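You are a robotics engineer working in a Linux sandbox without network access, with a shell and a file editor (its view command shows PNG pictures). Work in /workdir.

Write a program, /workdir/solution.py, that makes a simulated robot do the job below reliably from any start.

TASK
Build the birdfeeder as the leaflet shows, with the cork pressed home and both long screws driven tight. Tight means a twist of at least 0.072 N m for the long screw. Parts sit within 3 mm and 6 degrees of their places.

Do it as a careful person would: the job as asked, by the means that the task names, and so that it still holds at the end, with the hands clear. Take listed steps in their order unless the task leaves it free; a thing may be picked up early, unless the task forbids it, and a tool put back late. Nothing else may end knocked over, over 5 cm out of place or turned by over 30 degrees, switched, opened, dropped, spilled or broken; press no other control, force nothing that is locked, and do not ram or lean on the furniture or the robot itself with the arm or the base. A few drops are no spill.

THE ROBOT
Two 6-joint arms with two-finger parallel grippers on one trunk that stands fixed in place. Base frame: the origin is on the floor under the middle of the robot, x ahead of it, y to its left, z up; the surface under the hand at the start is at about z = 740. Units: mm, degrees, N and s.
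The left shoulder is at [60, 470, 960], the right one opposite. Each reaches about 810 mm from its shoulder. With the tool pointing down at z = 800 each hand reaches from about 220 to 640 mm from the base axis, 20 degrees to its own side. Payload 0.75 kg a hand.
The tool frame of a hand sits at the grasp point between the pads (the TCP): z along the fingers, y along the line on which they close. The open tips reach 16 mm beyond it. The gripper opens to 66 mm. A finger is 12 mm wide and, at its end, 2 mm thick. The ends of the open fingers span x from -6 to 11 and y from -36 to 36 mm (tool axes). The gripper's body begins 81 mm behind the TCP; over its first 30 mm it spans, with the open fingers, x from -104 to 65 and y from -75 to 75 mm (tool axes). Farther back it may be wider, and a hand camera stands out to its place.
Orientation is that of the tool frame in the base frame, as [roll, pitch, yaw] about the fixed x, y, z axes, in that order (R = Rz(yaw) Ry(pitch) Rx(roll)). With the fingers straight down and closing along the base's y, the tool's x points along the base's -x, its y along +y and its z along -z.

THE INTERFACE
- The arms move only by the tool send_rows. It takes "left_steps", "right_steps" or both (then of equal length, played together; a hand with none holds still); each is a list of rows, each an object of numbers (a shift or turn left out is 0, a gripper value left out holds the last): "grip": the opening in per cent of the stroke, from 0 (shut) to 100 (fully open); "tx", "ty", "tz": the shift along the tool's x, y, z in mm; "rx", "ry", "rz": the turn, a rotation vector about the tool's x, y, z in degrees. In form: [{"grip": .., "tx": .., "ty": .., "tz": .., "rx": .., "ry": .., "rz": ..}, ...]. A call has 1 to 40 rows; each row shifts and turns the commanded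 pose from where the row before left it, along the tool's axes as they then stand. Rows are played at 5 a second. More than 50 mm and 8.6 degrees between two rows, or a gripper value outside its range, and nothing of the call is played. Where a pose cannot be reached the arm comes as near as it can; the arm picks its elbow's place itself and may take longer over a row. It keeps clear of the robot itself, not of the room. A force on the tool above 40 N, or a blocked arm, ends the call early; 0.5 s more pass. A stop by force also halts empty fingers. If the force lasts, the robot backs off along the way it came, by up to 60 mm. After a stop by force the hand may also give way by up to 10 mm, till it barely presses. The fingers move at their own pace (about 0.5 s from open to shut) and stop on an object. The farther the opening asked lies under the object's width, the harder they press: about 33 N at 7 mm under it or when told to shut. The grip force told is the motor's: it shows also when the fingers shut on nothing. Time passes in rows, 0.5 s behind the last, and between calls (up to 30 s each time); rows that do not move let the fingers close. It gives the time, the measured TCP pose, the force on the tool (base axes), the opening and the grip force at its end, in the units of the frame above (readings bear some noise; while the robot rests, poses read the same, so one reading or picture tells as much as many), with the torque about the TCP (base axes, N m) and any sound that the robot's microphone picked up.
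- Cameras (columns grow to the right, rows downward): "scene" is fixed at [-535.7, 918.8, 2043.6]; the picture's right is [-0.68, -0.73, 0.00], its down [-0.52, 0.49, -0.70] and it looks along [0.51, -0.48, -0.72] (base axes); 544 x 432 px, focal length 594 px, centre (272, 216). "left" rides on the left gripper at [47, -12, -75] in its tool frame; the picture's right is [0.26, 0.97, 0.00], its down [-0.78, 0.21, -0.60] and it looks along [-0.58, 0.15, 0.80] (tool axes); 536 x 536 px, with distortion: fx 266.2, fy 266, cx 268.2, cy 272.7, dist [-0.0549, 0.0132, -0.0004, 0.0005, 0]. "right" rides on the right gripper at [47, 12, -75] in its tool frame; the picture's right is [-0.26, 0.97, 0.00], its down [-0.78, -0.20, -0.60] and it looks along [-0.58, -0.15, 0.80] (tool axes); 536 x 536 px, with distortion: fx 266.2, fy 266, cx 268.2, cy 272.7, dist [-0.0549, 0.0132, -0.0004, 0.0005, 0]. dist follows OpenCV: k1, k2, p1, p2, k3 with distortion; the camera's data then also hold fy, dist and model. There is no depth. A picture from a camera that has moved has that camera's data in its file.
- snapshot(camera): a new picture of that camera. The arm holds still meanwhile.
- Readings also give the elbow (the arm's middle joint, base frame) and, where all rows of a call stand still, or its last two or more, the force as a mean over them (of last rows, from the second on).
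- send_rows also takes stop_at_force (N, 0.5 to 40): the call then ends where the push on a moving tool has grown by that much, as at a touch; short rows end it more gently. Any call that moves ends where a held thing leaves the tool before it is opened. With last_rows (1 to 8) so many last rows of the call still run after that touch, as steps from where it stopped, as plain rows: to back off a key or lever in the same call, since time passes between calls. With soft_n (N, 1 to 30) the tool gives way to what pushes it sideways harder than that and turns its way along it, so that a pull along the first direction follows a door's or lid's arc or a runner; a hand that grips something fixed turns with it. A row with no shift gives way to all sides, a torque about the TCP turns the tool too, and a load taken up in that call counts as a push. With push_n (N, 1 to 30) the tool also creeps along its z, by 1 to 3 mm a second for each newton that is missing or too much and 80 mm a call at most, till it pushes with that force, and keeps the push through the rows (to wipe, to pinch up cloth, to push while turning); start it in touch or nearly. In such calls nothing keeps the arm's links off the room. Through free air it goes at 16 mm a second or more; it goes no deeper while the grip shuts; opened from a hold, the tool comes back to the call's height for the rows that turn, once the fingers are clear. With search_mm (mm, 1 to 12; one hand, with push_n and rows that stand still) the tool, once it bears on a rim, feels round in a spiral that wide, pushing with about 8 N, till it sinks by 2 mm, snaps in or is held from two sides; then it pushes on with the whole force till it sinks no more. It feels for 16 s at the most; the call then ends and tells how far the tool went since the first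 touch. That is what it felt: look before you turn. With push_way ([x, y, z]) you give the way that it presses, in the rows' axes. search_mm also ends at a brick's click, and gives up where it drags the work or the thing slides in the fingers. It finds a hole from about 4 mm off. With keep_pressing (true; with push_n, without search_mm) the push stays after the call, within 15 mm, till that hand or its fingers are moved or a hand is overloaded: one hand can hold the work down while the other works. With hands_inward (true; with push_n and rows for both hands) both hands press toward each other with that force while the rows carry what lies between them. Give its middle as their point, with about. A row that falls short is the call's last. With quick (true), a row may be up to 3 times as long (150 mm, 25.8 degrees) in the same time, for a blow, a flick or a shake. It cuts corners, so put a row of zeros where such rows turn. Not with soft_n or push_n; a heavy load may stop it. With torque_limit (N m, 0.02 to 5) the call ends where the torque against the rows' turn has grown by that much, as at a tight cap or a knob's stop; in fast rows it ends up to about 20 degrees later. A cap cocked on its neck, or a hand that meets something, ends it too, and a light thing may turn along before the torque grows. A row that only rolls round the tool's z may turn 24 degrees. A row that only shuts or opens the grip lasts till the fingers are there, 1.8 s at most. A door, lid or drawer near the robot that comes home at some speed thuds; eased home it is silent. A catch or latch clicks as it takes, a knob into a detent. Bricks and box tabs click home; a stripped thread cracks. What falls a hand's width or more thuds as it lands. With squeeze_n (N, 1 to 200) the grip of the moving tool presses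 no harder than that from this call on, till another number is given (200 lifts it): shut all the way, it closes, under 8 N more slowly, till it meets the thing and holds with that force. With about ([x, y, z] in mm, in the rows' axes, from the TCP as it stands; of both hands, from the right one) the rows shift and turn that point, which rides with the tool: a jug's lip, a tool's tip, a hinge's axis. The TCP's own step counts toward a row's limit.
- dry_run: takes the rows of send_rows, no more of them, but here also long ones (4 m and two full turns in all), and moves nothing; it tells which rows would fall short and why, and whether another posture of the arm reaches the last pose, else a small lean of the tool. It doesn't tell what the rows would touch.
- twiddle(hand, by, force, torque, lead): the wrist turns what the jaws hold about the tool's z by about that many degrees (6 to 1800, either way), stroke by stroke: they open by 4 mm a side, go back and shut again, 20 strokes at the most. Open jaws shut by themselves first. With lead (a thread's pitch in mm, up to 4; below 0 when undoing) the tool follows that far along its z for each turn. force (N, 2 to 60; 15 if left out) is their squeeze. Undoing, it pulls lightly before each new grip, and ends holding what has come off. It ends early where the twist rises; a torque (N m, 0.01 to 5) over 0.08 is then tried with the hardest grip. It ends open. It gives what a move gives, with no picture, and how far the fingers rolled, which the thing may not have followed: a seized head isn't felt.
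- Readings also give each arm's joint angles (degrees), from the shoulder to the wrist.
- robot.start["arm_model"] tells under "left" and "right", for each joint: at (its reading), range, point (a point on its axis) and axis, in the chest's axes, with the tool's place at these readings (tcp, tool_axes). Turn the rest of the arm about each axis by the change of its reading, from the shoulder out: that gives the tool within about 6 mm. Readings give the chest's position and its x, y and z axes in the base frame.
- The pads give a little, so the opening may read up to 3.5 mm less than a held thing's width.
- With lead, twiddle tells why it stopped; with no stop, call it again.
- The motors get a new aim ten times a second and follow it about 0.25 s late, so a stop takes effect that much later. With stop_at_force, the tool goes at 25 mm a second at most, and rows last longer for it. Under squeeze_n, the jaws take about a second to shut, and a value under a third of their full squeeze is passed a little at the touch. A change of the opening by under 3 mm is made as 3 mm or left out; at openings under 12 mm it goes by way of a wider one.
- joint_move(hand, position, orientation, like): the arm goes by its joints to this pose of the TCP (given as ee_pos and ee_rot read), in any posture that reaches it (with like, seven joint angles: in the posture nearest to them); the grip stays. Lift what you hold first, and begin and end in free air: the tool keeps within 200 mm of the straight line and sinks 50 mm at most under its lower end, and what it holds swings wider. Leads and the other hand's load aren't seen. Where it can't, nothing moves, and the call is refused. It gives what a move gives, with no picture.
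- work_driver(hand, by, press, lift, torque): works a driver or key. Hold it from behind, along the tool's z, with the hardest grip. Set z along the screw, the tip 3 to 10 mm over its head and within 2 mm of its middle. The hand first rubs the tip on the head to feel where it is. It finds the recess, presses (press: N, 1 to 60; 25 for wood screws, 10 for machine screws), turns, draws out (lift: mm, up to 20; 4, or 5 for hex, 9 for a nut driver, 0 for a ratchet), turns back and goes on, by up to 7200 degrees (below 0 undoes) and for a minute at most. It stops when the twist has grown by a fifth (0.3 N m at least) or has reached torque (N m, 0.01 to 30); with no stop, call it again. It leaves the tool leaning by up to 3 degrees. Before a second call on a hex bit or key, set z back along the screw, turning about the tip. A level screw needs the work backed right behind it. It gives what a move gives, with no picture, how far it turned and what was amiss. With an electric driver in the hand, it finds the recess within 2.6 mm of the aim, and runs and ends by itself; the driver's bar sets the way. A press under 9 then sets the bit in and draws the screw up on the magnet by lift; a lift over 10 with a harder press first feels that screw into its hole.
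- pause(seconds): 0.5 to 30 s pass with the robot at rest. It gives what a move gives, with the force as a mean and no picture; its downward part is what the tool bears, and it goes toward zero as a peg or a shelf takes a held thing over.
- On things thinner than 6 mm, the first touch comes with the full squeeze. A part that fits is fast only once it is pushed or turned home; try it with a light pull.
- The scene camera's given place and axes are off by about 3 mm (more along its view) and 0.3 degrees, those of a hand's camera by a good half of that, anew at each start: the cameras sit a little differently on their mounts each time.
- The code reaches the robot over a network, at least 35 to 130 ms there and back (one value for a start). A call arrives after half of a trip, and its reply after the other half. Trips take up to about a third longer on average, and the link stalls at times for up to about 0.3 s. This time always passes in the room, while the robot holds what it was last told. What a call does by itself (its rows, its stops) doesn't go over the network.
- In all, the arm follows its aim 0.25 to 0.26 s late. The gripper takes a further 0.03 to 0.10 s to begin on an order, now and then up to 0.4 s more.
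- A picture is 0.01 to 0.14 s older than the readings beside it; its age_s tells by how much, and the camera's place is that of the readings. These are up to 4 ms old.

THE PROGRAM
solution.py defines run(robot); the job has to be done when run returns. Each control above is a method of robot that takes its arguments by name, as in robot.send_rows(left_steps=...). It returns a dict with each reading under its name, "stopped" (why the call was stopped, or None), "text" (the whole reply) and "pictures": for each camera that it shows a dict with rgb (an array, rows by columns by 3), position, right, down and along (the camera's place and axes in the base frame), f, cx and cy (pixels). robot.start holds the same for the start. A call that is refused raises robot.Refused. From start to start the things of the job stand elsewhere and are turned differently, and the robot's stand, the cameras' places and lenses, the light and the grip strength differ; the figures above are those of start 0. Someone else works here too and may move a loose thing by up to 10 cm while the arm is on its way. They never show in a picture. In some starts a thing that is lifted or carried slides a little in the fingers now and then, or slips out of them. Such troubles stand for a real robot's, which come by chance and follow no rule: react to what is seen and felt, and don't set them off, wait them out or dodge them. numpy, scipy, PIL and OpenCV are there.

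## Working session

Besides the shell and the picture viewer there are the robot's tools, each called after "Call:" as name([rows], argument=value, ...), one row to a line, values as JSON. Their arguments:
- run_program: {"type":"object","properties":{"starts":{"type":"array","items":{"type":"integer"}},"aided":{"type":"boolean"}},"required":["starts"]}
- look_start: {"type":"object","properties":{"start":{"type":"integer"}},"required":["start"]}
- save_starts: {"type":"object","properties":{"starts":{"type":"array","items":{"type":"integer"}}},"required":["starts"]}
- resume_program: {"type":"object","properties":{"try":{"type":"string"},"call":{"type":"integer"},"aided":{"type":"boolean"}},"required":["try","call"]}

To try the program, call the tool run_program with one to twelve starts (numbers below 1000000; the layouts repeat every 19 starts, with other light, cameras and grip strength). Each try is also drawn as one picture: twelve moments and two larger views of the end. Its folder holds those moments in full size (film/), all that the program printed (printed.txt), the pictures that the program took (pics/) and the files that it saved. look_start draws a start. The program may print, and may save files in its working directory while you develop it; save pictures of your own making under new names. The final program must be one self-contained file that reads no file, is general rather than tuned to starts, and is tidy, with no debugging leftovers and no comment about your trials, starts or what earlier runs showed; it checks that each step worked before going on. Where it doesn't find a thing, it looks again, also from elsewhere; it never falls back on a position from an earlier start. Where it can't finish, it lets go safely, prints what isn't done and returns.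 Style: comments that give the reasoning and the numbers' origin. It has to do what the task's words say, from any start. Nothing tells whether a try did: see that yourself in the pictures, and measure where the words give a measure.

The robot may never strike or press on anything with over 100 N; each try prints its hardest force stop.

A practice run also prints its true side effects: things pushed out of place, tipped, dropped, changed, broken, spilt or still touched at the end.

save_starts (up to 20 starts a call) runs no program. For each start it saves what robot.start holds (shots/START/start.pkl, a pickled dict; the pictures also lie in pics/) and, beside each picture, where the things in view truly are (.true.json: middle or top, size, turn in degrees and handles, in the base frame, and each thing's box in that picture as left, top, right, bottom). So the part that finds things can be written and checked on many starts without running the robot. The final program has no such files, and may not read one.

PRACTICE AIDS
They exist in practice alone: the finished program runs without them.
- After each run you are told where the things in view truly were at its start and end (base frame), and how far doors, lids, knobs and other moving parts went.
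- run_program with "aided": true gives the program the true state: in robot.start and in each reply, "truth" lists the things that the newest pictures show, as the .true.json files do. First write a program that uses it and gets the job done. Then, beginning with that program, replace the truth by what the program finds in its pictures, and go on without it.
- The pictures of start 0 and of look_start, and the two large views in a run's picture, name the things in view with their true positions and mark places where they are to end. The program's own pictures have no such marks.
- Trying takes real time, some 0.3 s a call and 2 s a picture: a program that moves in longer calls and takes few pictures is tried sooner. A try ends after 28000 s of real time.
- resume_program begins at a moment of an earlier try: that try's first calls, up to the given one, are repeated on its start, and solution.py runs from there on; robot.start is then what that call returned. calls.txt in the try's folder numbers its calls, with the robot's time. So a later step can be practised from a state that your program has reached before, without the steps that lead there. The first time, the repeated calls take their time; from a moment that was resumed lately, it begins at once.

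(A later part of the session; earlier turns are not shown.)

```bash
cd /workdir; cat src/f_hand.py src/g_space.py src/h_bench.py
```

```text
# ----------------------------------------------------------------------------
# Driving an arm.
# ----------------------------------------------------------------------------
class Trouble(Exception):
    """A step did not work out; it may be tried again."""


DOWN = np.diag([-1.0, 1, -1])
FAST, STEADY, SLOW = 34.0, 12.0, 3.0  # mm a row


def facing(yaw, pitch=0.0, roll=0.0):
    """Tool axes: fingers down, camera looking along the yaw; the pitch swings the fingers that way."""
    return turn(EZ, yaw) @ turn(EY, -pitch) @ turn(EX, roll) @ DOWN


def size_of(step):
    """A step's length in mm, where the 8.6 degrees allowed to a row count as its 50 mm."""
    twist = to_twist(step)
    return max(np.linalg.norm(twist[:3]), np.linalg.norm(twist[3:]) / DEG * 50 / 8.6)


class Hand(Arm):
    """Each joint is a spring with friction. It trails its aim by a sag, in proportion to gravity's
    torque, and by a band in the direction of travel. Both are added to the aims beforehand; the
    figures are from slow moves to and fro. A millimetre of scatter on each axis remains. A third of it
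    belongs to the posture: that share of each free move's error goes into the trim."""
    SAG = np.array([0, 0.16, 0.17, 0.8, 0.31, 0])           # degrees per N m
    BAND = np.array([0.28, 0.12, 0.43, 0.12, 0.11, 0.32])   # degrees; the shoulder's grows with its load

    def __init__(self, bench, name):
        super().__init__(bench.belief, name, bench.robot.start)
        self.bench, self.grasp = bench, None
        self.aim, self.trim = None, np.zeros(3)              # the commanded pose, while it is known
        self.played = 0                                      # rows since it was last told outright

    def lag(self, q, way):
        T, points, axes = self.links(q)
        weights = [((points[1] + points[2]) / 2, 0.8, 2), ((points[2] + points[3]) / 2, 0.6, 3), (apply(T, (0, 0, -120)), 0.9, 6)]
        if self.held:
            weights.append((apply(T @ self.held.T, self.held.shape.middle), self.held.kind.mass, 6))
        torque = np.zeros(6)
        for at, mass, joints in weights:
            arm = at - points[:joints]
            torque[:joints] += 9.81e-3 * mass * (axes[:joints, 1] * arm[:, 0] - axes[:joints, 0] * arm[:, 1])
        return (self.BAND + np.r_[0, 0.09 * abs(torque[1]), np.zeros(4)]) * way - self.SAG * torque

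    def aim_for(self, q, way=0):
        return shifted(self.links(q + self.lag(q, way))[0], self.trim)

    def play_of(self, deviations):
        """The covariance of the held thing's pose, if it shifts and turns between the pads by these deviations."""
        return scatter_about(inv(self.held.T) @ pose(self.grasp.contact), deviations)

    def grip_of(self, width):
        return float(np.clip(width / OPENING * 100, 0, 100))

    def send(self, rows, **options):
        """Where the robot stops, cuts a row short or presses by itself, its commanded pose is no longer known."""
        aim, self.aim, self.played = self.aim, None, self.played + len(rows)
        reply = self.bench.call('send_rows', **{self.name + '_steps': rows}, **options)
        if not (options or reply['stopped'] or 'out of reach' in reply['text']):
            self.aim = aim
        return reply

    def resume(self):
        """Makes the commanded pose known: rows only tell changes, a joint move tells the pose itself."""
        aim = self.aim_for(self.q)
        try:
            self.bench.call('joint_move', hand=self.name, position=aim[:3, 3].tolist(), like=np.insert(self.q, 2, 0).tolist(),
                            orientation=Rotation.from_matrix(aim[:3, :3]).as_euler('xyz', degrees=True).tolist())
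            self.aim, self.played = aim, 0
        except Trouble:
            note('resume refused')  # DEV
            self.aim, self.played = aim if self.aim is None else self.aim, math.inf

    def play(self, aims, width=None):
        """Sends the commanded poses as rows. A stop, by force or because a held thing is lost, is trouble."""
        if self.aim is None:
            self.resume()
        rows = []
        for aim in aims:
            for left in range(math.ceil(size_of(inv(self.aim) @ aim) / 48 + 1e-9), 0, -1):
                twist = to_twist(inv(self.aim) @ aim) / left
                rows.append(dict(zip(('tx', 'ty', 'tz', 'rx', 'ry', 'rz'), np.r_[twist[:3], twist[3:] / DEG].tolist())))
                self.aim = self.aim @ from_twist(twist)
        if width is not None:
            rows[0]['grip'] = self.grip_of(width)
        for first in range(0, len(rows), 40):
            reply = self.send(rows[first:first + 40])
            if reply['stopped']:
                raise Trouble(f"the {self.name} arm was stopped: {reply['stopped']}")

    def run(self, rows, width=None, touch=False):
        """Plays joint angles, a row each. The last row takes the band away again, or the joints would creep on.
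        Over hundreds of rows the robot's sum of them drifts from ours, so in free air it is set right now and then."""
        if self.played > 150 and not touch:
            self.resume()
        self.trim = self.trim * math.exp(-np.linalg.norm(rows[-1] - self.q) / 30)
        way, aims = np.zeros(6), []
        for before, q in zip([self.q, *rows], rows):
            way = np.clip(way + (q - before) / 0.08, -1, 1)
            aims.append(self.aim_for(q, way))
        self.play(aims + [aims[-1]] * 2 + [self.aim_for(rows[-1])], width)
        if not touch:
            self.trim = self.trim + np.clip((self.links(rows[-1])[0] - self.links(self.q)[0])[:3, 3], -3, 3) / 3

    def follow(self, path, speed, width=None, touch=False):
        """Runs along joint waypoints, easing in and out."""
        path = np.vstack([self.q, path])
        poses = [self.links(q)[0] for q in path]
        steps = [max(size_of(inv(a) @ b), 5 * np.abs(dq).max()) for a, b, dq in zip(poses, poses[1:], np.diff(path, axis=0))]
        length = np.r_[0, np.cumsum(steps)]
        t = np.linspace(0, 1, 3 + math.ceil(1.5 * length[-1] / speed))[1:]
        self.run(np.stack([np.interp(length[-1] * t * t * (3 - 2 * t), length, joint) for joint in path.T], 1), width, touch)

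    def trace(self, poses):
        """Goes slowly from pose to pose, with a row's rest at each so that no corner is cut."""
        rows = [self.q]
        for start, goal in zip([self.pose(), *poses], poses):
            count = 2 if np.linalg.norm((goal - start)[:2, 3]) < 3 else 3
            twist = to_twist(inv(start) @ goal)
            rows += [self.joints_for(start @ from_twist(twist * min(k / count, 1)), 1.0) for k in range(1, count + 2)]
        if any(q is None for q in rows):
            raise Trouble(f'the {self.name} arm cannot reach')
        self.run(rows[1:], touch=True)

    def straight(self, start, goal, margin=1.0):
        """Joint waypoints along a straight line of the true tool, or None."""
        twist = to_twist(inv(start) @ goal)
        count = 1 + int(size_of(from_twist(twist)) / 12)
        path = [self.joints_for(start @ from_twist(twist * (k + 1) / count), margin) for k in range(count)]
        return None if any(q is None for q in path) else path

    def standoff(self, T, by):
        """The pose drawn back along the fingers and, where that is out of reach, toward the camera's side."""
        poses = (T @ pose((aside, 0, -by)) for aside in (0, 10, 20, 40, 70) if aside < by)
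        return next((back for back in poses if self.joints_for(back) is not None), None)

    def go(self, goal, speed=STEADY, width=None, touch=False):
        path = None if goal is None else self.straight(self.pose(), goal)
        if path is None:
            raise Trouble(f'the {self.name} arm cannot reach')
        self.follow(path, speed, width, touch)

    def firm_way(self, point=TIP):
        """The way to aim so that the springy joints press the point straight down; both in the tool's axes."""
        T, points, axes = self.links(self.q)
        moves = np.cross(axes, apply(T, point) - points)
        return T[:3, :3].T @ unit(-(self.SAG * moves[:, 2]) @ moves)

    def withdraw(self, by):
        """A shift in the tool's axes, after a call that has moved the commanded pose by itself."""
        self.aim = None
        self.send([dict(zip(('tx', 'ty', 'tz'), (by / 3).tolist()))] * 3)

    def open_to(self, width):
        reply = self.send([{'grip': self.grip_of(width)}])
        return reply[self.name + '_grip_width']


# ----------------------------------------------------------------------------
# Room to move.
# ----------------------------------------------------------------------------
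LINK = 42.0      # an arm's half thickness
BERTH = 22.0     # kept on journeys: the tool trails its aim and cuts corners by some 10 mm


class Space:
    """What one hand has to keep clear of: the table, the stand, solids as (shape, pose), and the other
    arm in some postures. A load is a (shape, pose in the hand)."""

    def __init__(self, hand, solids, other=None, postures=(), furniture=True):
        self.hand, self.solids, self.furniture = hand, list(solids), furniture
        self.bones = np.vstack([other.bones(q) for q in postures]) if postures else np.zeros((0, 3))
        for q in postures:
            self.solids += [(shape, other.pose(q) @ T) for shape, T in [(other.gripper(OPENING), np.eye(4))] + other.load()]
        self.middles = np.array([apply(T, shape.middle) for shape, T in self.solids]).reshape(-1, 3)
        self.radii = np.array([shape.radius for shape, _ in self.solids])

    def gaps(self, q, width, load=(), enough=BERTH):
        """The room to each obstacle, up to enough."""
        hand = self.hand
        T, gripper, bones = hand.pose(q), hand.gripper(width), hand.bones(q)
        if self.furniture:
            # The robot keeps its commanded pose off the stand by itself, and then stops short.
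            yield gap(STAND, np.eye(4), gripper, hand.aim_for(q), enough + 3) - 3
        for shape, at in [(gripper, T)] + [(shape, T @ held) for shape, held in load]:
            if self.furniture:
                yield apply(at, shape.corners)[:, 2].min() - TABLE
                yield gap(STAND, np.eye(4), shape, at, enough + 2) - 2
            for k in np.flatnonzero(np.linalg.norm(self.middles - apply(at, shape.middle), axis=1)
                                    < self.radii + shape.radius + enough):
                yield gap(shape, at, *self.solids[k], enough)
            if len(self.bones):
                yield shape.distance(apply(inv(at), self.bones)).min() - LINK
        apart = np.linalg.norm(self.middles[:, None] - bones, axis=2).min(1, initial=np.inf)
        for k in np.flatnonzero(apart < self.radii + LINK + enough):
            shape, at = self.solids[k]
            yield shape.distance(apply(inv(at), bones)).min() - LINK
        yield np.linalg.norm(self.bones[:, None] - bones, axis=2).min(initial=np.inf) - 2 * LINK

    def room(self, q, width, load=(), enough=BERTH):
        return min(enough, *self.gaps(q, width, load, enough))

    def crowding(self, q, width, load=(), least=0.5):
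        """A cost for every obstacle within 12 mm; infinite where one is closer than `least`."""
        cost = 0.0
        for room in self.gaps(q, width, load, 12.0):
            if room < least:
                return math.inf
            cost += (max(12 - room, 0) / 8) ** 3
        return cost

    def raised(self, q, by):
        """The joints with the tool shifted, and drawn toward the shoulder where it is then out of reach."""
        T = shifted(self.hand.links(q)[0], by)
        wrist = T[:3, 3] - WRIST * T[:3, 2] - self.hand.shoulder
        beyond = np.linalg.norm(wrist[:2]) - math.sqrt(max((REACH - 20) ** 2 - wrist[2] ** 2, 0))
        q_up = self.hand.solve(shifted(T, -max(beyond, 0) * unit(wrist * (1, 1, 0))))
        return np.clip(q + wrap(q_up - q), LOWEST + 5, HIGHEST - 5)

    def route(self, start, goal, width, load=(), tries=60, berth=BERTH):
        """Joint waypoints by way of a point over either end, with the corners cut: as low as gives the full
        berth, which grows from what there is at the ends. Then by points drawn at random; None if all fail."""
        ends = [self.room(q, width, load) - 1.5 for q in (start, goal)]
        random = np.random.default_rng(0)
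        rises = [(a * EZ, b * EZ) for a, b in ((0, 0), (40, 40), (90, 40), (40, 90), (100, 100), (170, 40), (40, 170),
                                               (170, 170), (250, 100), (100, 250), (260, 260))]
        rises += [random.uniform((-1, -1, 0.3), (1, 1, 1.6), (2, 3)) * random.uniform(30, 200, (2, 1)) for _ in range(tries)]
        for first, second in rises:
            corners = np.array([start, self.raised(start, first), self.raised(goal, second), goal])
            path = np.vstack([np.linspace(a, b, 1 + int(np.abs(b - a).max() / 2), endpoint=False)
                              for a, b in zip(corners, corners[1:])] + [goal])
            for _ in range(8):
                path[1:-1] = (path[:-2] + path[1:-1] + path[2:]) / 3
            poses = [self.hand.links(q)[0] for q in path]
            length = np.r_[0, np.cumsum([size_of(inv(a) @ b) for a, b in zip(poses, poses[1:])])]
            need = np.minimum(berth - 0.1, np.minimum(ends[0] + np.maximum(length - 20, 0) / 6,
                                                      ends[1] + np.maximum(length[-1] - length - 20, 0) / 6))
            if all(room >= need[k] for k in random.permutation(len(path)) for room in self.gaps(path[k], width, load)):
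                return path[1:]
        return None


# ----------------------------------------------------------------------------
# The bench: both hands and all things found so far.
# ----------------------------------------------------------------------------
# Till the table has been searched, everything up to the height of a standing driver counts as taken,
# and so does the far side, where the leaflet leans.
UNSEEN = [(Shape([box(150, 900, -700, 700, TABLE, TABLE + 230, False)], step=50), np.eye(4)),
          (Shape([box(650, 900, -700, 700, TABLE, TABLE + 270, False)], step=50), np.eye(4))]
FEWEST = 20.0   # pixels of edge; fewer tell nothing


class Bench:
    def __init__(self, robot):
        self.robot, self.belief, self.things, self.unseen = robot, Belief(), [], UNSEEN
        self.left, self.right = self.hands = Hand(self, 'left'), Hand(self, 'right')

    def call(self, control, **arguments):
        try:
            reply = getattr(self.robot, control)(**arguments)
        except self.robot.Refused as refusal:
            raise Trouble(f'{control} was refused: {refusal}') from None
        if reply.get('heard'): note('heard', reply['heard'])  # DEV
        for hand in self.hands:
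            if hand.name + '_ee_pos' in reply:
                hand.moved_to(hand.solve(hand.reading(reply)))
                hand.width = reply[hand.name + '_grip_width']
        return reply

    def other(self, hand):
        return self.right if hand is self.left else self.left

    def of(self, kind):
        return [thing for thing in self.things if thing.kind is kind]

    def solids(self, without=()):
        """The things that are in no hand, but for those named and what rests in them."""
        return self.unseen + [(thing.shape, thing.pose()) for thing in self.things
                              if not thing.missing() and not {*thing.carriers()} & {*without, *self.hands}]

    def space(self, hand, without=(), postures=None):
        """The other arm counts where it stands, unless other postures, or none, are given."""
        other = self.other(hand)
        return Space(hand, self.solids(without), other, [other.q] if postures is None else postures)

    def make_way(self, hand, postures):
        """Parks the other arm if it is near any of the postures."""
        other = self.other(hand)
        space = Space(hand, [], other, [other.q], furniture=False)
        if any(space.room(q, OPENING, hand.load(), 30) < 30 for q in postures if q is not None):
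            self.park(other)

    def travel(self, hand, goal, width=None, may_park=True):
        """Takes the hand to the joint angles; the other arm makes way if it has to. Out of a narrow place
        it goes slowly, and then needs less of a berth."""
        if goal is None:
            raise Trouble(f'the {hand.name} arm cannot reach')
        widest, speed = max(hand.width, width or 0), FAST if hand.held is None else 0.75 * FAST
        for berth in (BERTH, BERTH, 12, 7, 3):
            path = self.space(hand).route(hand.q, goal, widest, hand.load(), berth=berth)
            if path is not None:
                note('berth', berth) if berth < BERTH else 0  # DEV
                return hand.follow(path, speed * (berth / BERTH) ** 0.7, width)
            if may_park:
                self.park(self.other(hand))
        raise Trouble(f'no free way for the {hand.name} arm')

    def visit(self, hand, postures):
        """Takes the empty hand to the first of the postures that has a free way; tells whether one had."""
        for q in postures:
            if q is hand.q:
                return True
            path = self.space(hand).route(hand.q, q, OPENING, tries=10)
            if path is not None:
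                hand.follow(path, FAST, OPENING)
                return True
        return False

    def park(self, hand):
        """Takes the hand to its own side, high up."""
        goal = hand.joints_for(pose((290, 470 * hand.side, 1070), facing(0)))
        if np.abs(goal - hand.q).max() > 5:
            self.travel(hand, goal, may_park=False)

    def snap(self, hand):
        picture = self.call('snapshot', camera=hand.name)['pictures'][hand.name]
        hand.moved_to(hand.solve(given_pose(picture) @ inv(hand.mount)))
        return View(hand, picture, hand.q, hand.width)

    def add(self, kind, T, deviations, parent=None):
        self.things.append(Thing(self.belief, kind, T, deviations, parent))
        return self.things[-1]

    def screens(self, point, thing=None):
        """What may hide the thing from a viewpoint: the other things and the other gripper, in the camera's frame."""
        other, back = self.other(point.arm), inv(point.pose())
        solids = [(t.shape, t.pose()) for t in self.things if t is not thing and not t.missing()] + [(other.gripper(), other.pose())]
        return [(shape, back @ T) for shape, T in solids]

    def match(self, view, thing, guess=None):
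        """The thing's fit in the view; None if it does not show there. Low views show fewer of its edges
        than those from above, by which it was found."""
        expected, doubt = self.belief.relative(view, thing)[0], self.belief.doubt(view, thing)
        match = view.match(thing.shape, expected, doubt, self.screens(view, thing), guess, 8 if guess is None else 12)
        return match if match and match.support >= min(thing.kind.least, 0.32) and match.length >= FEWEST else None

    def absorb(self, views, thing, guess=None):
        """Learns from each view in turn; tells how many pixels of edge then fit in all."""
        matches = []
        for view in views:
            matches.append(self.match(view, thing, guess))
            if matches[-1]:
                self.belief.learn(view, thing, matches[-1].T, matches[-1].weight, matches[-1].pull)
        matches[:-1] = [match and self.match(view, thing) for view, match in zip(views, matches[:-1])]
        return sum(match.length for match in matches if match)

    def slide(self, views, thing):
        """Long edges go on fitting where a thing has been slid along them. So shifts along its axes are tried, up
        to the 10 cm that someone may move it: edges that show count for a shift, those that are due against it.
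        Tells whether one was clearly better, and then has the thing there."""
        sights = [(view, self.belief.relative(view, thing)[0], self.screens(view, thing)) for view in views]

        def merit(shift):
            total = 0.0
            for view, T, screens in sights:
                rows = view.visible(thing.shape, T @ pose(shift), screens, stride=2)
                if len(rows):
                    edges = Edges(view.lens, rows, T @ pose(shift), 2 * thing.shape.step)
                    total += 4 * (view.nearest(edges, 1.5)[1] - 0.7 * thing.kind.least * view.arm.clarity) @ edges.share
            return total

        shifts = [by * axis for axis in (EX, EY)[:1 if thing.kind is PERCH else 2] for by in range(-102, 103, 4) if abs(by) > 4]
        here, (best, k) = merit(np.zeros(3)), max((merit(shift), k) for k, shift in enumerate(shifts))
        note('  slide', thing.kind.name, int(here), int(best), shifts[k][:2])  # DEV
        if best < here + 0.05 * abs(here) + 5:
            return False
        thing.T = thing.T @ pose(shifts[k])
        self.belief.loosen(thing.block, np.r_[3 * np.abs(unit(shifts[k])), 0, 0, 0])
        return True

    def measure(self, views, thing, upset=None):
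        """Learns from the views; tells whether they show the thing. upset: the covariance of a disturbance
        that it may have had, which is believed only if it brings clearly more edges to fit."""
        before = self.belief.state()
        was = [self.belief.relative(view, thing)[0] for view in views]  # DEV
        length = self.absorb(views, thing)
        # The larger a thing, the more of its edges may fit somewhere by chance.
        chance = 2 * math.sqrt(thing.shape.half[:2].prod()) / 3
        needed = max(1.12 * length + 15 if thing.seat is None else 1.2 * length + 15 + chance, FEWEST + chance)
        best = self.belief.state()
        steady = length  # DEV
        for first in range(0 if upset is None else len(views)):
            self.belief.restore(before)
            self.belief.loosen(thing.block, upset)
            moved = self.absorb(views[first:] + views[:first], thing)
            if moved > needed:
                length, needed, best = moved, moved, self.belief.state()
        self.belief.restore(best)
        note('  see', ''.join(view.arm.name[0] for view in views), thing.kind.name, 'MOVED %d >' % steady if steady != length else '', int(length), tw(inv(was[0]) @ self.belief.relative(views[0], thing)[0]))  # DEV
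        for k, view in enumerate(views): record(len(views) - 1 - k, thing.kind.name, was[k], self.belief.relative(view, thing)[0])  # DEV
        return length > 0
```

```bash
cd /workdir; cat src/k_plan.py; sed -n 1,223p src/j_survey.py | head -230
```

```text
# ----------------------------------------------------------------------------
# Plans: which hand takes a thing by which grasp, so that it can also put it in its place.
# ----------------------------------------------------------------------------
HOVER = 22.0   # mm over the entry at which a carried part is first measured
LOOK = 55.0    # mm farther back than just clear, from where a thing is first looked at


class Grasp:
    """T: the tool in the thing's frame; the fingers meet it at the point, `beyond` mm behind their ends.
    size: its width there. depth: how far the fingers must draw back to be clear of it. A flat thing
    that is taken askew is held by two edges only: that does for setting it aside, not for seating it."""

    def __init__(self, point, yaw, pitch, roll, size, opening, depth, cost=0.0, beyond=0.0, round_=False):
        self.contact = TIP - beyond * EZ
        self.T = pose(point, facing(yaw, pitch, roll)) @ pose(-self.contact)
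        self.size, self.opening, self.depth = size, opening, depth / math.cos(pitch * DEG)
        self.cost = cost + (pitch / 28) ** 2 + (roll / (16 if round_ else 6)) ** 2
        self.rough = abs(roll) > 6 and not round_

    def holds(self, width):
        """The opening reads up to 3.5 mm less than a held thing's width."""
        return max(self.size - (12 if self.rough else 4.5), 0.6) < width < self.size + 3


@functools.lru_cache(None)
def grasps(kind, odd):
    """The usual grasps lie on a grid of hand angles. For tight places there are 2000 odd ones, drawn from
    between its lines, with the fingers less wide open. The fingers' ends are 10 mm wide, so a pitched hand
    is raised by 5 mm times the pitch's sine."""
    random = np.random.default_rng(0)

    def both(*values):
        return sorted({s * value for value in values for s in SIGNS})

    def each(*choices):
        """Lists stand for ranges, tuples for alternatives."""
        if not odd:
            return itertools.product(*choices)
        return zip(*(random.uniform(c[0], c[-1], 2000) if isinstance(c, list) else random.choice(c, 2000) for c in choices))

    def sin(degrees):
        return abs(math.sin(degrees * DEG))

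    around, spare = both(*range(0, 181, 30)), [0, 6][:1 + odd]
    if kind is BASE:
        return ([Grasp((x, s * 71, 18.5 + 5 * sin(pitch)), yaw, pitch, 0, 8, 22, 18)
                 for x, s, yaw, pitch in each(both(0, 45), SIGNS, (0, 180), both(0, 15, 30))]
                + [Grasp((s * 106, y, 18.5 + 5 * sin(pitch)), yaw, pitch, 0, 8, 22, 18)
                   for y, s, yaw, pitch in each(both(30), SIGNS, (90, 270), both(0, 15, 30))])
    if kind is WEDGE:
        # Rolled by over 12 degrees, the upper finger would meet the slope and ride up on it.
        return [Grasp((x, 0, max(7.3, 2 + (27.5 - less / 2) * sin(roll)) + 5 * sin(pitch)), yaw, pitch, roll, 40, 52 - less, 34,
                      cost=abs(x) / 10)
                for x, yaw, pitch, roll, less in each(both(0, 32), (0, 180), both(0, 10, 20, 30, 40), both(0, 4, 8, 12), spare)]
    if kind is PERCH:
        # The lower finger must stay off the table, which leaves less of it beyond the perch's axis.
        return [Grasp((0, 0, 0), yaw, pitch, roll, 12, opening, 18, round_=True,
                      beyond=min(3.5, 5.3 - (opening / 2 + 1.5) * sin(roll) - 5 * sin(pitch)))
                for yaw, pitch, roll in each((0, 180), both(0, 12, 24), both(0, 8, 16, 24, 32))
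                for opening in [max(24 - abs(roll) / 4, 17)]]
    if kind is GABLE:
        return [Grasp((0, 0, 76), yaw, pitch, roll, 18, 36 - less, 33)
                for yaw, pitch, roll, less in each((90, 270), both(0, 10, 20, 30), both(0, 5), spare)]
    if kind is PANE:
        return [Grasp((0, 0, 50), yaw, pitch, 0, 3, 20, 27) for yaw, pitch in each((0, 180), both(0, 15, 30))]
    if kind is ROOF:
        return [Grasp((0, 0, 32 + 5 * sin(pitch)), yaw, pitch, roll, 44, 58 - less, 19)
                for yaw, pitch, roll, less in each((0, 180), both(0, 12, 24, 34), both(0, 4), spare)]
    if kind is CORK:
        return [Grasp((0, 0, 13.5 + 5 * sin(pitch)), yaw, pitch, roll, 34, 49 - less, 19)
                for yaw, pitch, roll, less in each(around, both(0, 12, 24, 36), both(10 * odd), spare)]
    if kind is HANGER:
        # By the ring's faces; or by its rim, which lets the hand lean across the hanger as well.
        return ([Grasp((0, 0, 39.5 + 5 * sin(pitch)), yaw, pitch, 0, 4.8, 22, 31)
                 for yaw, pitch in each((0, 180), both(0, 12, 24, 36, 45))]
                + [Grasp((0, 0, 49.7), yaw, pitch, roll, 25, 40 - less, 28, cost=3, round_=True,
                         beyond=min(7, 9.5 - (21.5 - less / 2) * sin(roll)))
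                   for yaw, pitch, roll, less in each((90, 270), both(12, 24, 36, 45), both(20 * odd), spare)])
    if kind is SCREW:
        # From the side, under the head, so that the pads hold the shaft itself; and with the camera on the
        # lower side, since from above a finger hides the shaft.
        return [Grasp((0, 0, 108), yaw, pitch * s, 0, 4, 24, 22, cost=8 * (s < 0) - 2, beyond=7)
                for yaw, pitch, s in each(around, [40, 55], SIGNS)]
    # The driver, by its pads; from right behind, unless only a leaning hand can draw it out.
    return [Grasp((0, 0, 138 + abs(pitch) / 3), yaw, pitch, 0, 42, 64, 90, cost=abs(pitch) / 4)
            for pitch, yaw in each([0] if not odd else both(16), (-90, 90))]


def likenesses(kind):
    """The turns of a thing that make no difference to it."""
    if kind is PERCH:
        return [pose(axes=turn(EZ, yaw) @ turn(EX, roll)) for yaw in (0, 180) for roll in range(-32, 33, 8)]
    return [flat(0, 0, 0, yaw) for yaw in range(0, 360, max(kind.symmetry, 30))]


# Seats leave half a millimetre of play and the arms scatter by more, so a part goes in as by hand: tilted
# and off to one side, one corner first, which then slides to the seat's wall and leads the rest. The
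# arm's springiness keeps the forces at a few newtons.
# For each kind: its long axis, the height below which it is safely in, and its poses over the seat as
# (shift along, shift across at the low end and at the high end, height of each end, roll in degrees).
STROKES = {
    WEDGE: (EX, 3.8, ((3, 2.5, 2.5, 12, 19, 3), (3, 2.5, 2.5, 5.5, 12.5, 3), (-3, 2.5, 2.5, 5.5, 12.5, 3),
                      (-2, 2.5, 2.5, 2, 2, 3), (-1, -3, -3, 2, 2, 3), (0, 0, 0, 0, 0, 0))),
    PERCH: (EX, 5.0, ((3.5, 0, 0, 13, 22, 0), (3.5, 0, 0, 4, 13, 0), (-3.5, 0, 0, 4, 13, 0), (-2, 0, 0, 1, 2, 0),
                      (0, 0, 0, 0, 0, 0))),
    GABLE: (EY, 3.0, ((3, 2.5, 2.5, 12, 19.5, 3), (3, 2.5, 2.5, 6, 13.5, 3), (3, -3, -3, 5.5, 13, 3),
                      (-3, -1, -1, 5, 12.5, 1.5), (-2, 0, 0, 2, 4, 0), (0, 0, 0, -2, -2, 0))),
    # A gable leans outward under a tenth of a newton and falls back by itself. So each end of a pane is
    # lowered clear of its gable, pushed against the face beside the groove, and swept sideways till the
    # groove falls onto it. The first end pushes its gable 7 mm out of the way to let the second down.
    PANE: (EX, 63.0, ((9, 3.5, 3.5, 78, 92, 0), (9, 3.5, 3.5, 63, 80, 0), (2, 3.5, 3.5, 63, 80, 0), (2, -3.5, 0, 63, 80, 0),
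                      (-8, 0, 4, 62, 79, 0), (-8, 0, 4, 60, 62, 0), (-1, 0, 4, 60, 61, 0), (-1, 0, -4, 60, 60, 0),
                      (0, 0, 0, 57, 57, 0))),
}


@functools.lru_cache(None)
def stroke(kind, sign):
    """The part's poses in its seat's frame; the sign tells which end goes first."""
    axis, _, rows = STROKES[kind]
    along, across, length = sign * axis, np.cross(EZ, axis), 2 * kind.shape.half @ axis
    poses = []
    for shift, low_y, high_y, low_z, high_z, roll in rows:
        low, high = across * low_y + EZ * low_z, across * high_y + EZ * high_z
        axes = turn(np.cross(along, high - low), 1 / DEG / length) @ turn(np.cross(across, EZ), roll)
        poses.append(pose(shift * along + (low + high) / 2, axes))
    return poses


class Goal:
    """Where a thing is let go: `short` mm over the pose T, after it has come down by `entry`.
    seat: that place in the base's frame, if it is one of the feeder's. kept: a tool is not let go there."""

    def __init__(self, T, entry, seat=None, likeness=np.eye(4), short=0.0, cost=0.0, kept=False):
        self.T, self.entry, self.seat, self.likeness, self.short = T, entry, seat, likeness, short
        self.cost, self.kept = cost, kept


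def strain(hand, T):
    """A cost for a stretched arm, which sags, and for a wrist near straight or far rolled, which swings."""
    span = np.linalg.norm(T[:3, 3] - WRIST * T[:3, 2] - hand.shoulder)
    q = hand.joints_for(T) if span < REACH + 5 else None
    if q is None:
        return math.inf
    return (max(span - 550, 0) / 30) ** 2 + (max(30 - q[4], 0) / 12) ** 2 + (max(abs(q[3]) - 60, 0) / 30) ** 2


class Planner:
    """For one hand, in the room as it is; the other arm will make way."""

    def __init__(self, bench, hand, thing):
        self.hand, self.thing, self.memory = hand, thing, {}
        self.before, self.after = bench.space(hand, postures=[]), bench.space(hand, [thing], postures=[])

    def crowding(self, space, legs):
        """legs: (tool pose or None, opening, load)."""
        cost = 0.0
        for T, width, load in legs:
            q = None if T is None else self.hand.joints_for(T)
            cost += math.inf if q is None else space.crowding(q, width, load)
            if cost == math.inf:
                break
        return cost

    def taking(self, grasp):
        if grasp not in self.memory:
            hand, T = self.hand, self.thing.pose() @ grasp.T
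            cost = self.crowding(self.before, [(T, grasp.opening, ())] + [
                (hand.standoff(T, grasp.depth + more), width, ())
                for more, width in ((0, grasp.opening), (LOOK / 2, OPENING), (LOOK, OPENING))])
            if cost < math.inf:
                lifted = shifted(T, self.thing.kind.lift * EZ)
                cost += self.crowding(self.after, [(lifted, grasp.size, ())]) + max(strain(hand, lifted) - strain(hand, T), 0)
            self.memory[grasp] = cost
        return self.memory[grasp]

    def candidates(self, odd, limit):
        """(Cost, grasp) for the grasps within reach; of the odd ones only the 25 that take the thing best."""
        costs = [(grasp.cost + strain(self.hand, self.thing.pose() @ grasp.T), grasp) for grasp in grasps(self.thing.kind, odd)]
        costs = sorted((option for option in costs if option[0] < limit), key=lambda option: option[0])
        if not odd:
            return costs
        kept = []
        for cost, grasp in costs:
            if cost < limit and cost + self.taking(grasp) < limit:
                kept = sorted(kept + [(cost, grasp)], key=lambda option: option[0] + self.taking(option[1]))[:25]
                limit = kept[-1][0] + self.taking(kept[-1][1]) if len(kept) == 25 else limit
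        return kept

    def placing(self, grasp, held, goal):
        T = shifted(goal.T @ held, goal.short * EZ)
        key = (np.rint(T[:3] * (20, 20, 20, 1)) + 0.0).tobytes()
        if key not in self.memory:
            opening, load = min(grasp.opening, grasp.size + 10), [(self.thing.shape, inv(held))]
            legs = [(T, opening, ()), (shifted(goal.T @ held, (goal.entry + HOVER) * EZ), grasp.size, load)]
            if not goal.kept:
                legs.append((self.hand.standoff(T, grasp.depth + 10), opening, ()))
            self.memory[key] = self.crowding(self.after, legs)
            if goal.seat is not None and self.thing.kind in STROKES:
                start, tool = goal.T @ inv(goal.likeness), goal.likeness @ held
                self.memory[key] += min(max(strain(self.hand, start @ move @ tool) for move in stroke(self.thing.kind, sign))
                                        for sign in SIGNS) / 2
        return self.memory[key]


def plan(bench, thing, goals, limit):
    """The hand, grasp and goal of least cost, or None. A thing that is held already keeps its grasp. The
    odd grasps come in where the usual ones cost over 10."""
    holder = thing.parent if thing.parent in bench.hands else None
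    planners, best = [Planner(bench, hand, thing) for hand in ([holder] if holder else bench.hands)], None
    for odd in (False, True):
        options = []
        for planner in planners:
            hand = planner.hand
            for cost, grasp in [(0, hand.grasp)] if holder else planner.candidates(odd, limit):
                held = inv(thing.T) if holder else grasp.T
                for goal in goals:
                    if goal.seat is None or not grasp.rough:
                        hover = shifted(goal.T @ held, (goal.entry + HOVER) * EZ)
                        swing = angle_between(hover[:3, 0], (thing.pose() @ held)[:3, 0]) / 400
                        options.append((cost + goal.cost + strain(hand, hover) + swing, planner, grasp, held, goal))
        for cost, planner, grasp, held, goal in sorted(options, key=lambda option: option[0]):
            if cost >= limit:
                break
            cost += 0 if holder else planner.taking(grasp)
            if cost < limit:
                cost += planner.placing(grasp, held, goal)
            if cost < limit:
                best, limit = (planner.hand, grasp, goal), cost
        if holder or limit <= 10:
            break
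    if best: note('plan', thing.kind.name, best[0].name, 'cost', float(limit), 'grasp', tw(inv(DOWN_T) @ best[1].T)[3:], 'odd' * (best[1] not in grasps(thing.kind, False)), 'goal', best[2].T[:3, 3], yaw_of(best[2].T), best[2].short)  # DEV
    return best


def watch_points(bench, watcher, thing, T, anchor, postures=None):
    """(The doubt in mm that it leaves, joint angles), best first, for each place from which a hand's camera
    shows a thing at the pose T against the anchor that it goes into. If the other hand holds the thing,
    that one will take up the postures, and its own picture counts too."""
    hand = bench.other(watcher)
    space = bench.space(watcher, postures=postures)
    tool = T @ inv(thing.T) if postures else hand.pose()
    others = [(t.shape, t.pose()) for t in bench.things
              if t is not thing and t is not anchor and np.linalg.norm((t.pose() - T)[:2, 3]) < 280]
    subjects = [(thing.shape, T), (anchor.shape, anchor.pose())]
    # What counts is the end that goes in. But of a screw in its hole only the head shows, at a known height.
    sunk = thing.kind is SCREW and not postures
    corners = apply(T, thing.shape.corners)
    heights = corners[:, 2] * (-1 if sunk else 1)
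    foot = corners[heights < heights.min() + 7]
    moves = np.vstack([np.c_[np.eye(3), -skew(point)] * [[1], [1], [0.5]] for point in foot]) / math.sqrt(len(foot))

    def information(point, gripper):
        back, doubt = inv(point.pose()), 0
        for (shape, at), other in zip(subjects, subjects[::-1]):
            rows = point.visible(shape, back @ at, [(s, back @ To) for s, To in others + gripper + [other]], stride=3)
            weight = np.diag((spread((5, 5, 0.1), 0.01) if sunk and shape is thing.shape else spread(5, 5)) ** -2.0)
            if len(rows) > 3:
                edges = Edges(point.lens, rows, back @ at, 3 * shape.step)
                # Some 0.4 of the edges in sight are found, and too few make no match.
                weight = weight + edges.J.T @ (edges.weights(0.4)[:, None] * edges.J) * (4 * 0.4 * edges.share.sum() > FEWEST)
            doubt = doubt + adjoint(at) @ np.linalg.inv(weight) @ adjoint(at).T
        return np.linalg.inv(doubt)

    own = information(Viewpoint(hand, postures[0], hand.width), []) if postures else 0
    point, camera = Viewpoint(watcher, watcher.q, OPENING), watcher.camera_on_hand()
    # The picture is freest some 12 degrees above its middle.
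    sight = camera[:3, :3] @ (0, -math.sin(12 * DEG), math.cos(12 * DEG))
    candidates = [watcher.q] + [
        watcher.joints_for(pose(foot.mean(0) + 10 * EZ, facing(yaw, pitch)) @ pose(-distance * sight - camera[:3, 3]), margin=8)
        for yaw, pitch, distance in itertools.product(range(0, 360, 30), (15, 33, 50), (145, 175) if sunk else (180, 250, 320))]
    rated = []
    for point.q in candidates:
        if point.q is not None and point.q[4] > 15 and space.room(point.q, OPENING, enough=30) >= (30 if postures else BERTH):
            doubt = moves @ np.linalg.inv(own + information(point, [(hand.gripper(), tool)])) @ moves.T
            effort = 1 + np.abs(point.q - watcher.q).max() / 1000 + 0.15 * (point.q is not watcher.q)
            rated.append(((math.sqrt(np.trace(doubt)) + 0.15) * effort, point.q))
    note('watch', watcher.name, len(rated), np.sort([r[0] for r in rated])[:3])  # DEV
    return sorted(rated, key=lambda rating: rating[0])


# ----------------------------------------------------------------------------
# The survey: views from above, which calibrate the arms on the base and cover the table.
# ----------------------------------------------------------------------------
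LOW, HIGH = (170, -500), (750, 590)   # the corners of the table's part that is within reach
CELLS = np.array([(x, y, TABLE + 15.0) for x in range(LOW[0] + 10, HIGH[0], 25) for y in range(LOW[1], HIGH[1], 25)])
# Large and plain things first: each hides its own edges from the search for the next.
STOCK = ((LEAFLET, 1), (ROOF, 1), (DRIVER, 1), (DRIVER_BLOCK, 1), (SCREW_BLOCK, 1), (PERCH_RACK, 1), (GABLE, 2), (WEDGE, 1),
         (PANE_RACK, 1), (PERCH, 2), (CORK, 1), (HANGER, 1))


def lying(kind, mm, degrees):
    """The deviations of a thing that rests on the table; a round one has no yaw to be unsure of."""
    return spread((mm, mm, 0.2), (0.1, 0.1, degrees if kind.symmetry > 15 else 0.1))


class Survey:
    def __init__(self, bench):
        self.bench, self.views, self.base = bench, [], None
        self.seen = np.zeros(len(CELLS))
        self.outlooks = {hand: self.draw_outlooks(hand) for hand in bench.hands}

    def draw_outlooks(self, hand):
        """Viewpoints drawn at random high over the hand's side: joints, how well each cell shows, camera."""
        space, random, found = Space(hand, UNSEEN), np.random.default_rng(1), []
        point = Viewpoint(hand, hand.q, OPENING)
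        while len(found) < 400:
            x, y, z, yaw, pitch, roll = random.uniform((200, -20, 1010, -130, -25, -20), (560, 560, 1090, 130, 35, 20))
            point.q = hand.joints_for(pose((x, y * hand.side, z), facing(yaw, pitch, roll)), margin=12)
            if point.q is not None and point.q[4] > 25 and abs(point.q[3]) < 70 and space.room(point.q, OPENING) >= BERTH:
                found.append((point.q, self.quality(point), point.pose()))
        return found

    @staticmethod
    def quality(point):
        """For each cell: 1 where a millimetre of it covers 0.6 pixels or more."""
        T = point.pose()
        sight = CELLS - T[:3, 3]
        density = point.lens.focal[0] ** 2 * -sight[:, 2] / np.linalg.norm(sight, axis=1) ** 3
        return np.minimum(density / 0.6 ** 2, 1) * point.shows(apply(inv(T), CELLS))

    def view_from(self, hand, merit):
        """Takes a picture from the outlook of most merit for the way there. None is used twice."""
        outlooks = self.outlooks[hand]
        outlooks.sort(key=lambda outlook: merit(*outlook) / (1 + np.abs(outlook[0] - hand.q).max() / 250))
        q = outlooks.pop()[0]
        self.bench.make_way(hand, [q])
        self.bench.travel(hand, q, OPENING)
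        self.views.append(self.bench.snap(hand))
        self.seen += self.quality(self.views[-1])
        return self.views[-1]

    def calibrate(self, hand):
        """Four views of the base from unlike postures. Till then the camera may be 6 degrees off, so the
        base is searched for in each picture anew. A sharp camera gives it a support of 0.7."""
        point, postures, supports = Viewpoint(hand, hand.q, OPENING), [], []
        middle = np.linalg.norm(CELLS[:, :2] - (460, 20), axis=1) < 200

        def merit(q, cells, camera):
            if self.base is None:
                return np.minimum(cells, np.maximum(1.2 - self.seen, 0.1))[middle].sum()
            points = apply(inv(camera) @ self.base.T, BASE.shape.wire[::20])
            unlike = min([80] + [np.linalg.norm((q - p) * (1, 1, 1, 1.5, 1.5, 0.5)) for p in postures])
            return point.shows(points).mean() ** 3 / np.linalg.norm(points.mean(0)) * unlike

        for _ in range(9):
            support = self.sight_base(self.view_from(hand, merit))
            if support:
                postures.append(hand.q)
                supports.append(support)
            if len(postures) == 4:
                hand.clarity = min(np.median(supports) / 0.7, 1.0)
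                return
        raise Trouble(f'the {hand.name} camera did not find the base')

    def sight_base(self, view):
        """The support for the base in the view, or 0. Wrong fits stay under 0.4; a blurred right one has 0.45."""
        centre, span = (np.array([460, 20]), 200) if self.base is None else (self.base.T[:2, 3], 110)
        for T, _ in Chart([view], centre - span, centre + span, blur=4).places(BASE, 2):
            guess, doubt = inv(view.pose()) @ T, np.diag(spread(20, 5) ** 2)
            match = view.match(BASE.shape, guess, doubt, search=12)
            if match and match.support > 0.42 and match.length > 500:
                if self.base is None:
                    self.base = self.bench.add(BASE, T, lying(BASE, 30, 10))
                elif np.linalg.norm((T - self.base.T)[:2, 3]) > 45:
                    self.base.put(None, T, lying(BASE, 30, 10))
                turned = abs(wrap(yaw_of(T) - yaw_of(self.base.T))) > 90
                return match.support * (self.bench.absorb([view], self.base, match.T @ flat(0, 0, 0, 180 * turned)) > 0)
        return 0

    def cover(self, hand, wanted, worth):
        """More views while one brings that many cells nearer to what is wanted of each."""
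        def gain(q, cells, camera):
            return np.minimum(cells, np.maximum(wanted - self.seen, 0)).sum()

        while max(gain(*outlook) for outlook in self.outlooks[hand]) > worth:
            view = self.view_from(hand, gain)
            if self.base.parent is None and not self.base.lost:
                self.bench.absorb([view], self.base)

    def examine(self, kind, T, thing=None):
        """The support that the four best views give to a thing near that pose, and the pose that they fit."""
        sights = []
        for view in self.views:
            expected, screens = inv(view.pose()) @ T, self.bench.screens(view, thing)[:-1]
            rows = view.visible(kind.shape, expected, screens, stride=4)
            if len(rows) > 3:
                sights.append((Edges(view.lens, rows, expected, 4 * kind.shape.step).share.sum(), view, expected, screens))
        shown, due, twist = 1e-6, 100.0, np.zeros(6)
        for _, view, expected, screens in sorted(sights, key=lambda sight: -sight[0])[:4]:
            match = view.match(kind.shape, expected, np.diag(spread((4, 4, 1.5), (0.4, 0.4, 3)) ** 2), screens)
            if match:
                shown, due = shown + match.length, due + match.length / max(match.support, 1e-3)
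                twist += match.length * to_twist(inv(expected) @ match.T)
        return shown / due, T @ from_twist(twist / shown * (1, 1, 0, 0, 0, 1))

    def rested(self, kind, T):
        """Views from above hardly tell a perch's height, but its place does: along a slot of the rack it lies in that."""
        for rack in self.bench.of(PERCH_RACK) if kind is PERCH else []:
            x, y = apply(inv(rack.pose()), T[:3, 3])[:2]
            if abs(x) < 70 and abs(abs(y) - SLOT) < 12 and abs(wrap(yaw_of(T) - yaw_of(rack.pose()), 180)) < 8:
                return rack.pose() @ flat(x, math.copysign(SLOT, y), 0) @ kind.rests[1]
        return flat(*T[:2, 3], TABLE, yaw_of(T)) @ kind.rests[0]

    def fits_in(self, kind, T):
        """No two things share a place, but for a driver's shaft and the hole in its block."""
        drivers = self.bench.of(DRIVER) if kind is DRIVER_BLOCK else []
        if drivers and np.abs(np.abs(apply(inv(T), drivers[0].pose()[:3, 3])[:2]) - (41.5, 0)).max() > 12:
            return False
        return all(gap(kind.shape, T, thing.shape, thing.pose(), 0) > -3.5
                   for thing in self.bench.things if not thing.missing() and thing not in drivers)

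    def find(self, kind, count, low=LOW, high=HIGH, lead=1.0):
        """Up to that many poses of things of the kind that are not known yet, each with `lead` times the
        merit of the best rival."""
        known = [(thing.shape, thing.pose()) for thing in self.bench.things if not thing.missing()]
        if kind is LEAFLET:
            places = Chart(self.views, (600, -100), (900, 450), known, reach=220).places(kind, 12, (-125, -55))
        else:
            places = Chart(self.views, low, high, known).places(kind, 12)
        turns = (0, 180) if kind is GABLE else (0,)
        # Any pale board's edge scores up to 0.18 as a perch.
        faint, rated = 0.21 if kind is PERCH else 0.04, []
        for T, score in places:
            # A clear favourite needs no rivals; the leaflet's long edge leaves it free to slide.
            sure = sum(support > 1.5 * kind.least for _, support, _ in rated) >= count
            if score < faint or sure and score < (0.8 if kind is LEAFLET else 0.9) * places[count - 1][1]:
                break
            support, T = max((self.examine(kind, self.rested(kind, T) @ flat(0, 0, 0, yaw)) for yaw in turns), key=lambda fit: fit[0])
            T = self.rested(kind, T)
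            if support > kind.least * (0.75 if score > 0.4 else 1) and self.fits_in(kind, T):
                rated.append((score * support ** 2, support, T))
                note('find', kind.name, score, support, T[:3, 3], yaw_of(T))  # DEV
        found = []
        for merit, _, T in sorted(rated, key=lambda rating: -rating[0]):
            if all(gap(kind.shape, T, kind.shape, other, 0) >= 0 and np.linalg.norm((T - other)[:3, 3]) > 10 for _, other in found):
                found.append((merit, T))
        rival = found[count][0] if len(found) > count else 0
        return [T for merit, T in found[:count] if merit >= lead * rival]

    def fill(self, holder):
        """Racks and blocks tell where their contents stand; the close look before a grasp confirms it."""
        add = self.bench.add
        if holder.kind is PANE_RACK:
            for s in SIGNS:
                add(PANE, pose((0, s * 30, 7.8)), spread((2, 0.5, 0.3), (1, 0.1, 0.3)), holder)
        elif holder.kind is SCREW_BLOCK:
            for s in SIGNS:
                add(SCREW, pose((s * 25, 0, 6)), spread(0.4, (0.25, 0.25, 0.1)), holder)
        elif holder.kind is DRIVER_BLOCK:
            driver, = self.bench.of(DRIVER)
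            x = math.copysign(41.5, apply(inv(holder.T), driver.T[:3, 3])[0])
            driver.put(holder, pose((x, 0, 6)), spread(1, (0.7, 0.7, 3)))
            add(HAND_DRIVER, pose((-x, 0, 0)), spread(1, 1), holder)

    def list_stock(self, lead=1.0):
        """Adds what the views show of the things still missing; returns the names of the rest."""
        bench = self.bench
        for kind, count in STOCK:
            if len(bench.of(kind)) < count and (kind is not DRIVER_BLOCK or bench.of(DRIVER)):
                for T in self.find(kind, count - len(bench.of(kind)), lead=lead):
                    self.fill(bench.add(kind, T, lying(kind, 3, 2)))
        return [kind.name for kind, count in STOCK if len(bench.of(kind)) < count]

    def take_stock(self):
        """Finds everything; while something is missing or in doubt the table is covered more densely."""
        bench = self.bench
        bench.park(bench.right)
        for wanted, lead in ((1.8, 1.8), (3.0, 1.4), (4.2, 1.0)):
            for hand in bench.hands:
                if wanted < 2:
                    self.calibrate(hand)
                self.cover(hand, wanted * (CELLS[:, 1] > (0 if hand is bench.left else -np.inf)), 25)
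                bench.park(hand)
            missing = self.list_stock(lead)
            if not missing:
                bench.unseen, self.views = [], []
                return
        raise Trouble('not found: ' + ', '.join(missing))

    def find_again(self, thing):
        """Looks for a thing that did not show where it was thought to be: there and around first, then everywhere."""
        last, bench = thing.pose()[:2, 3], self.bench
        self.views, self.seen = [], np.zeros(len(CELLS))
        for reach, wanted in ((170, 1.8), (300, 2.5), (1200, 3.0)):
            near = np.abs(CELLS[:, :2] - last).max(1) < reach
            for hand in sorted(bench.hands, key=lambda hand: -hand.side * last[1]):
                if hand.held is None:
                    self.cover(hand, wanted * near, 0.08 * min(near.sum(), 300))
            thing.lost = False
            support, T = self.examine(thing.kind, thing.pose(), thing)
            note('still', thing.kind.name, support)  # DEV
            if support > 1.2 * thing.kind.least:
                thing.T = thing.T @ inv(thing.pose()) @ T
                bench.belief.loosen(thing.block, lying(thing.kind, 2, 2))
                return
            thing.lost = True
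            for T in self.find(thing.kind, 1, np.maximum(last - reach, LOW), np.minimum(last + reach, HIGH)):
                thing.put(None, T, lying(thing.kind, 3, 2))
                thing.lost = False
                return
        raise Trouble(f'the {thing.kind.name} is lost')
```

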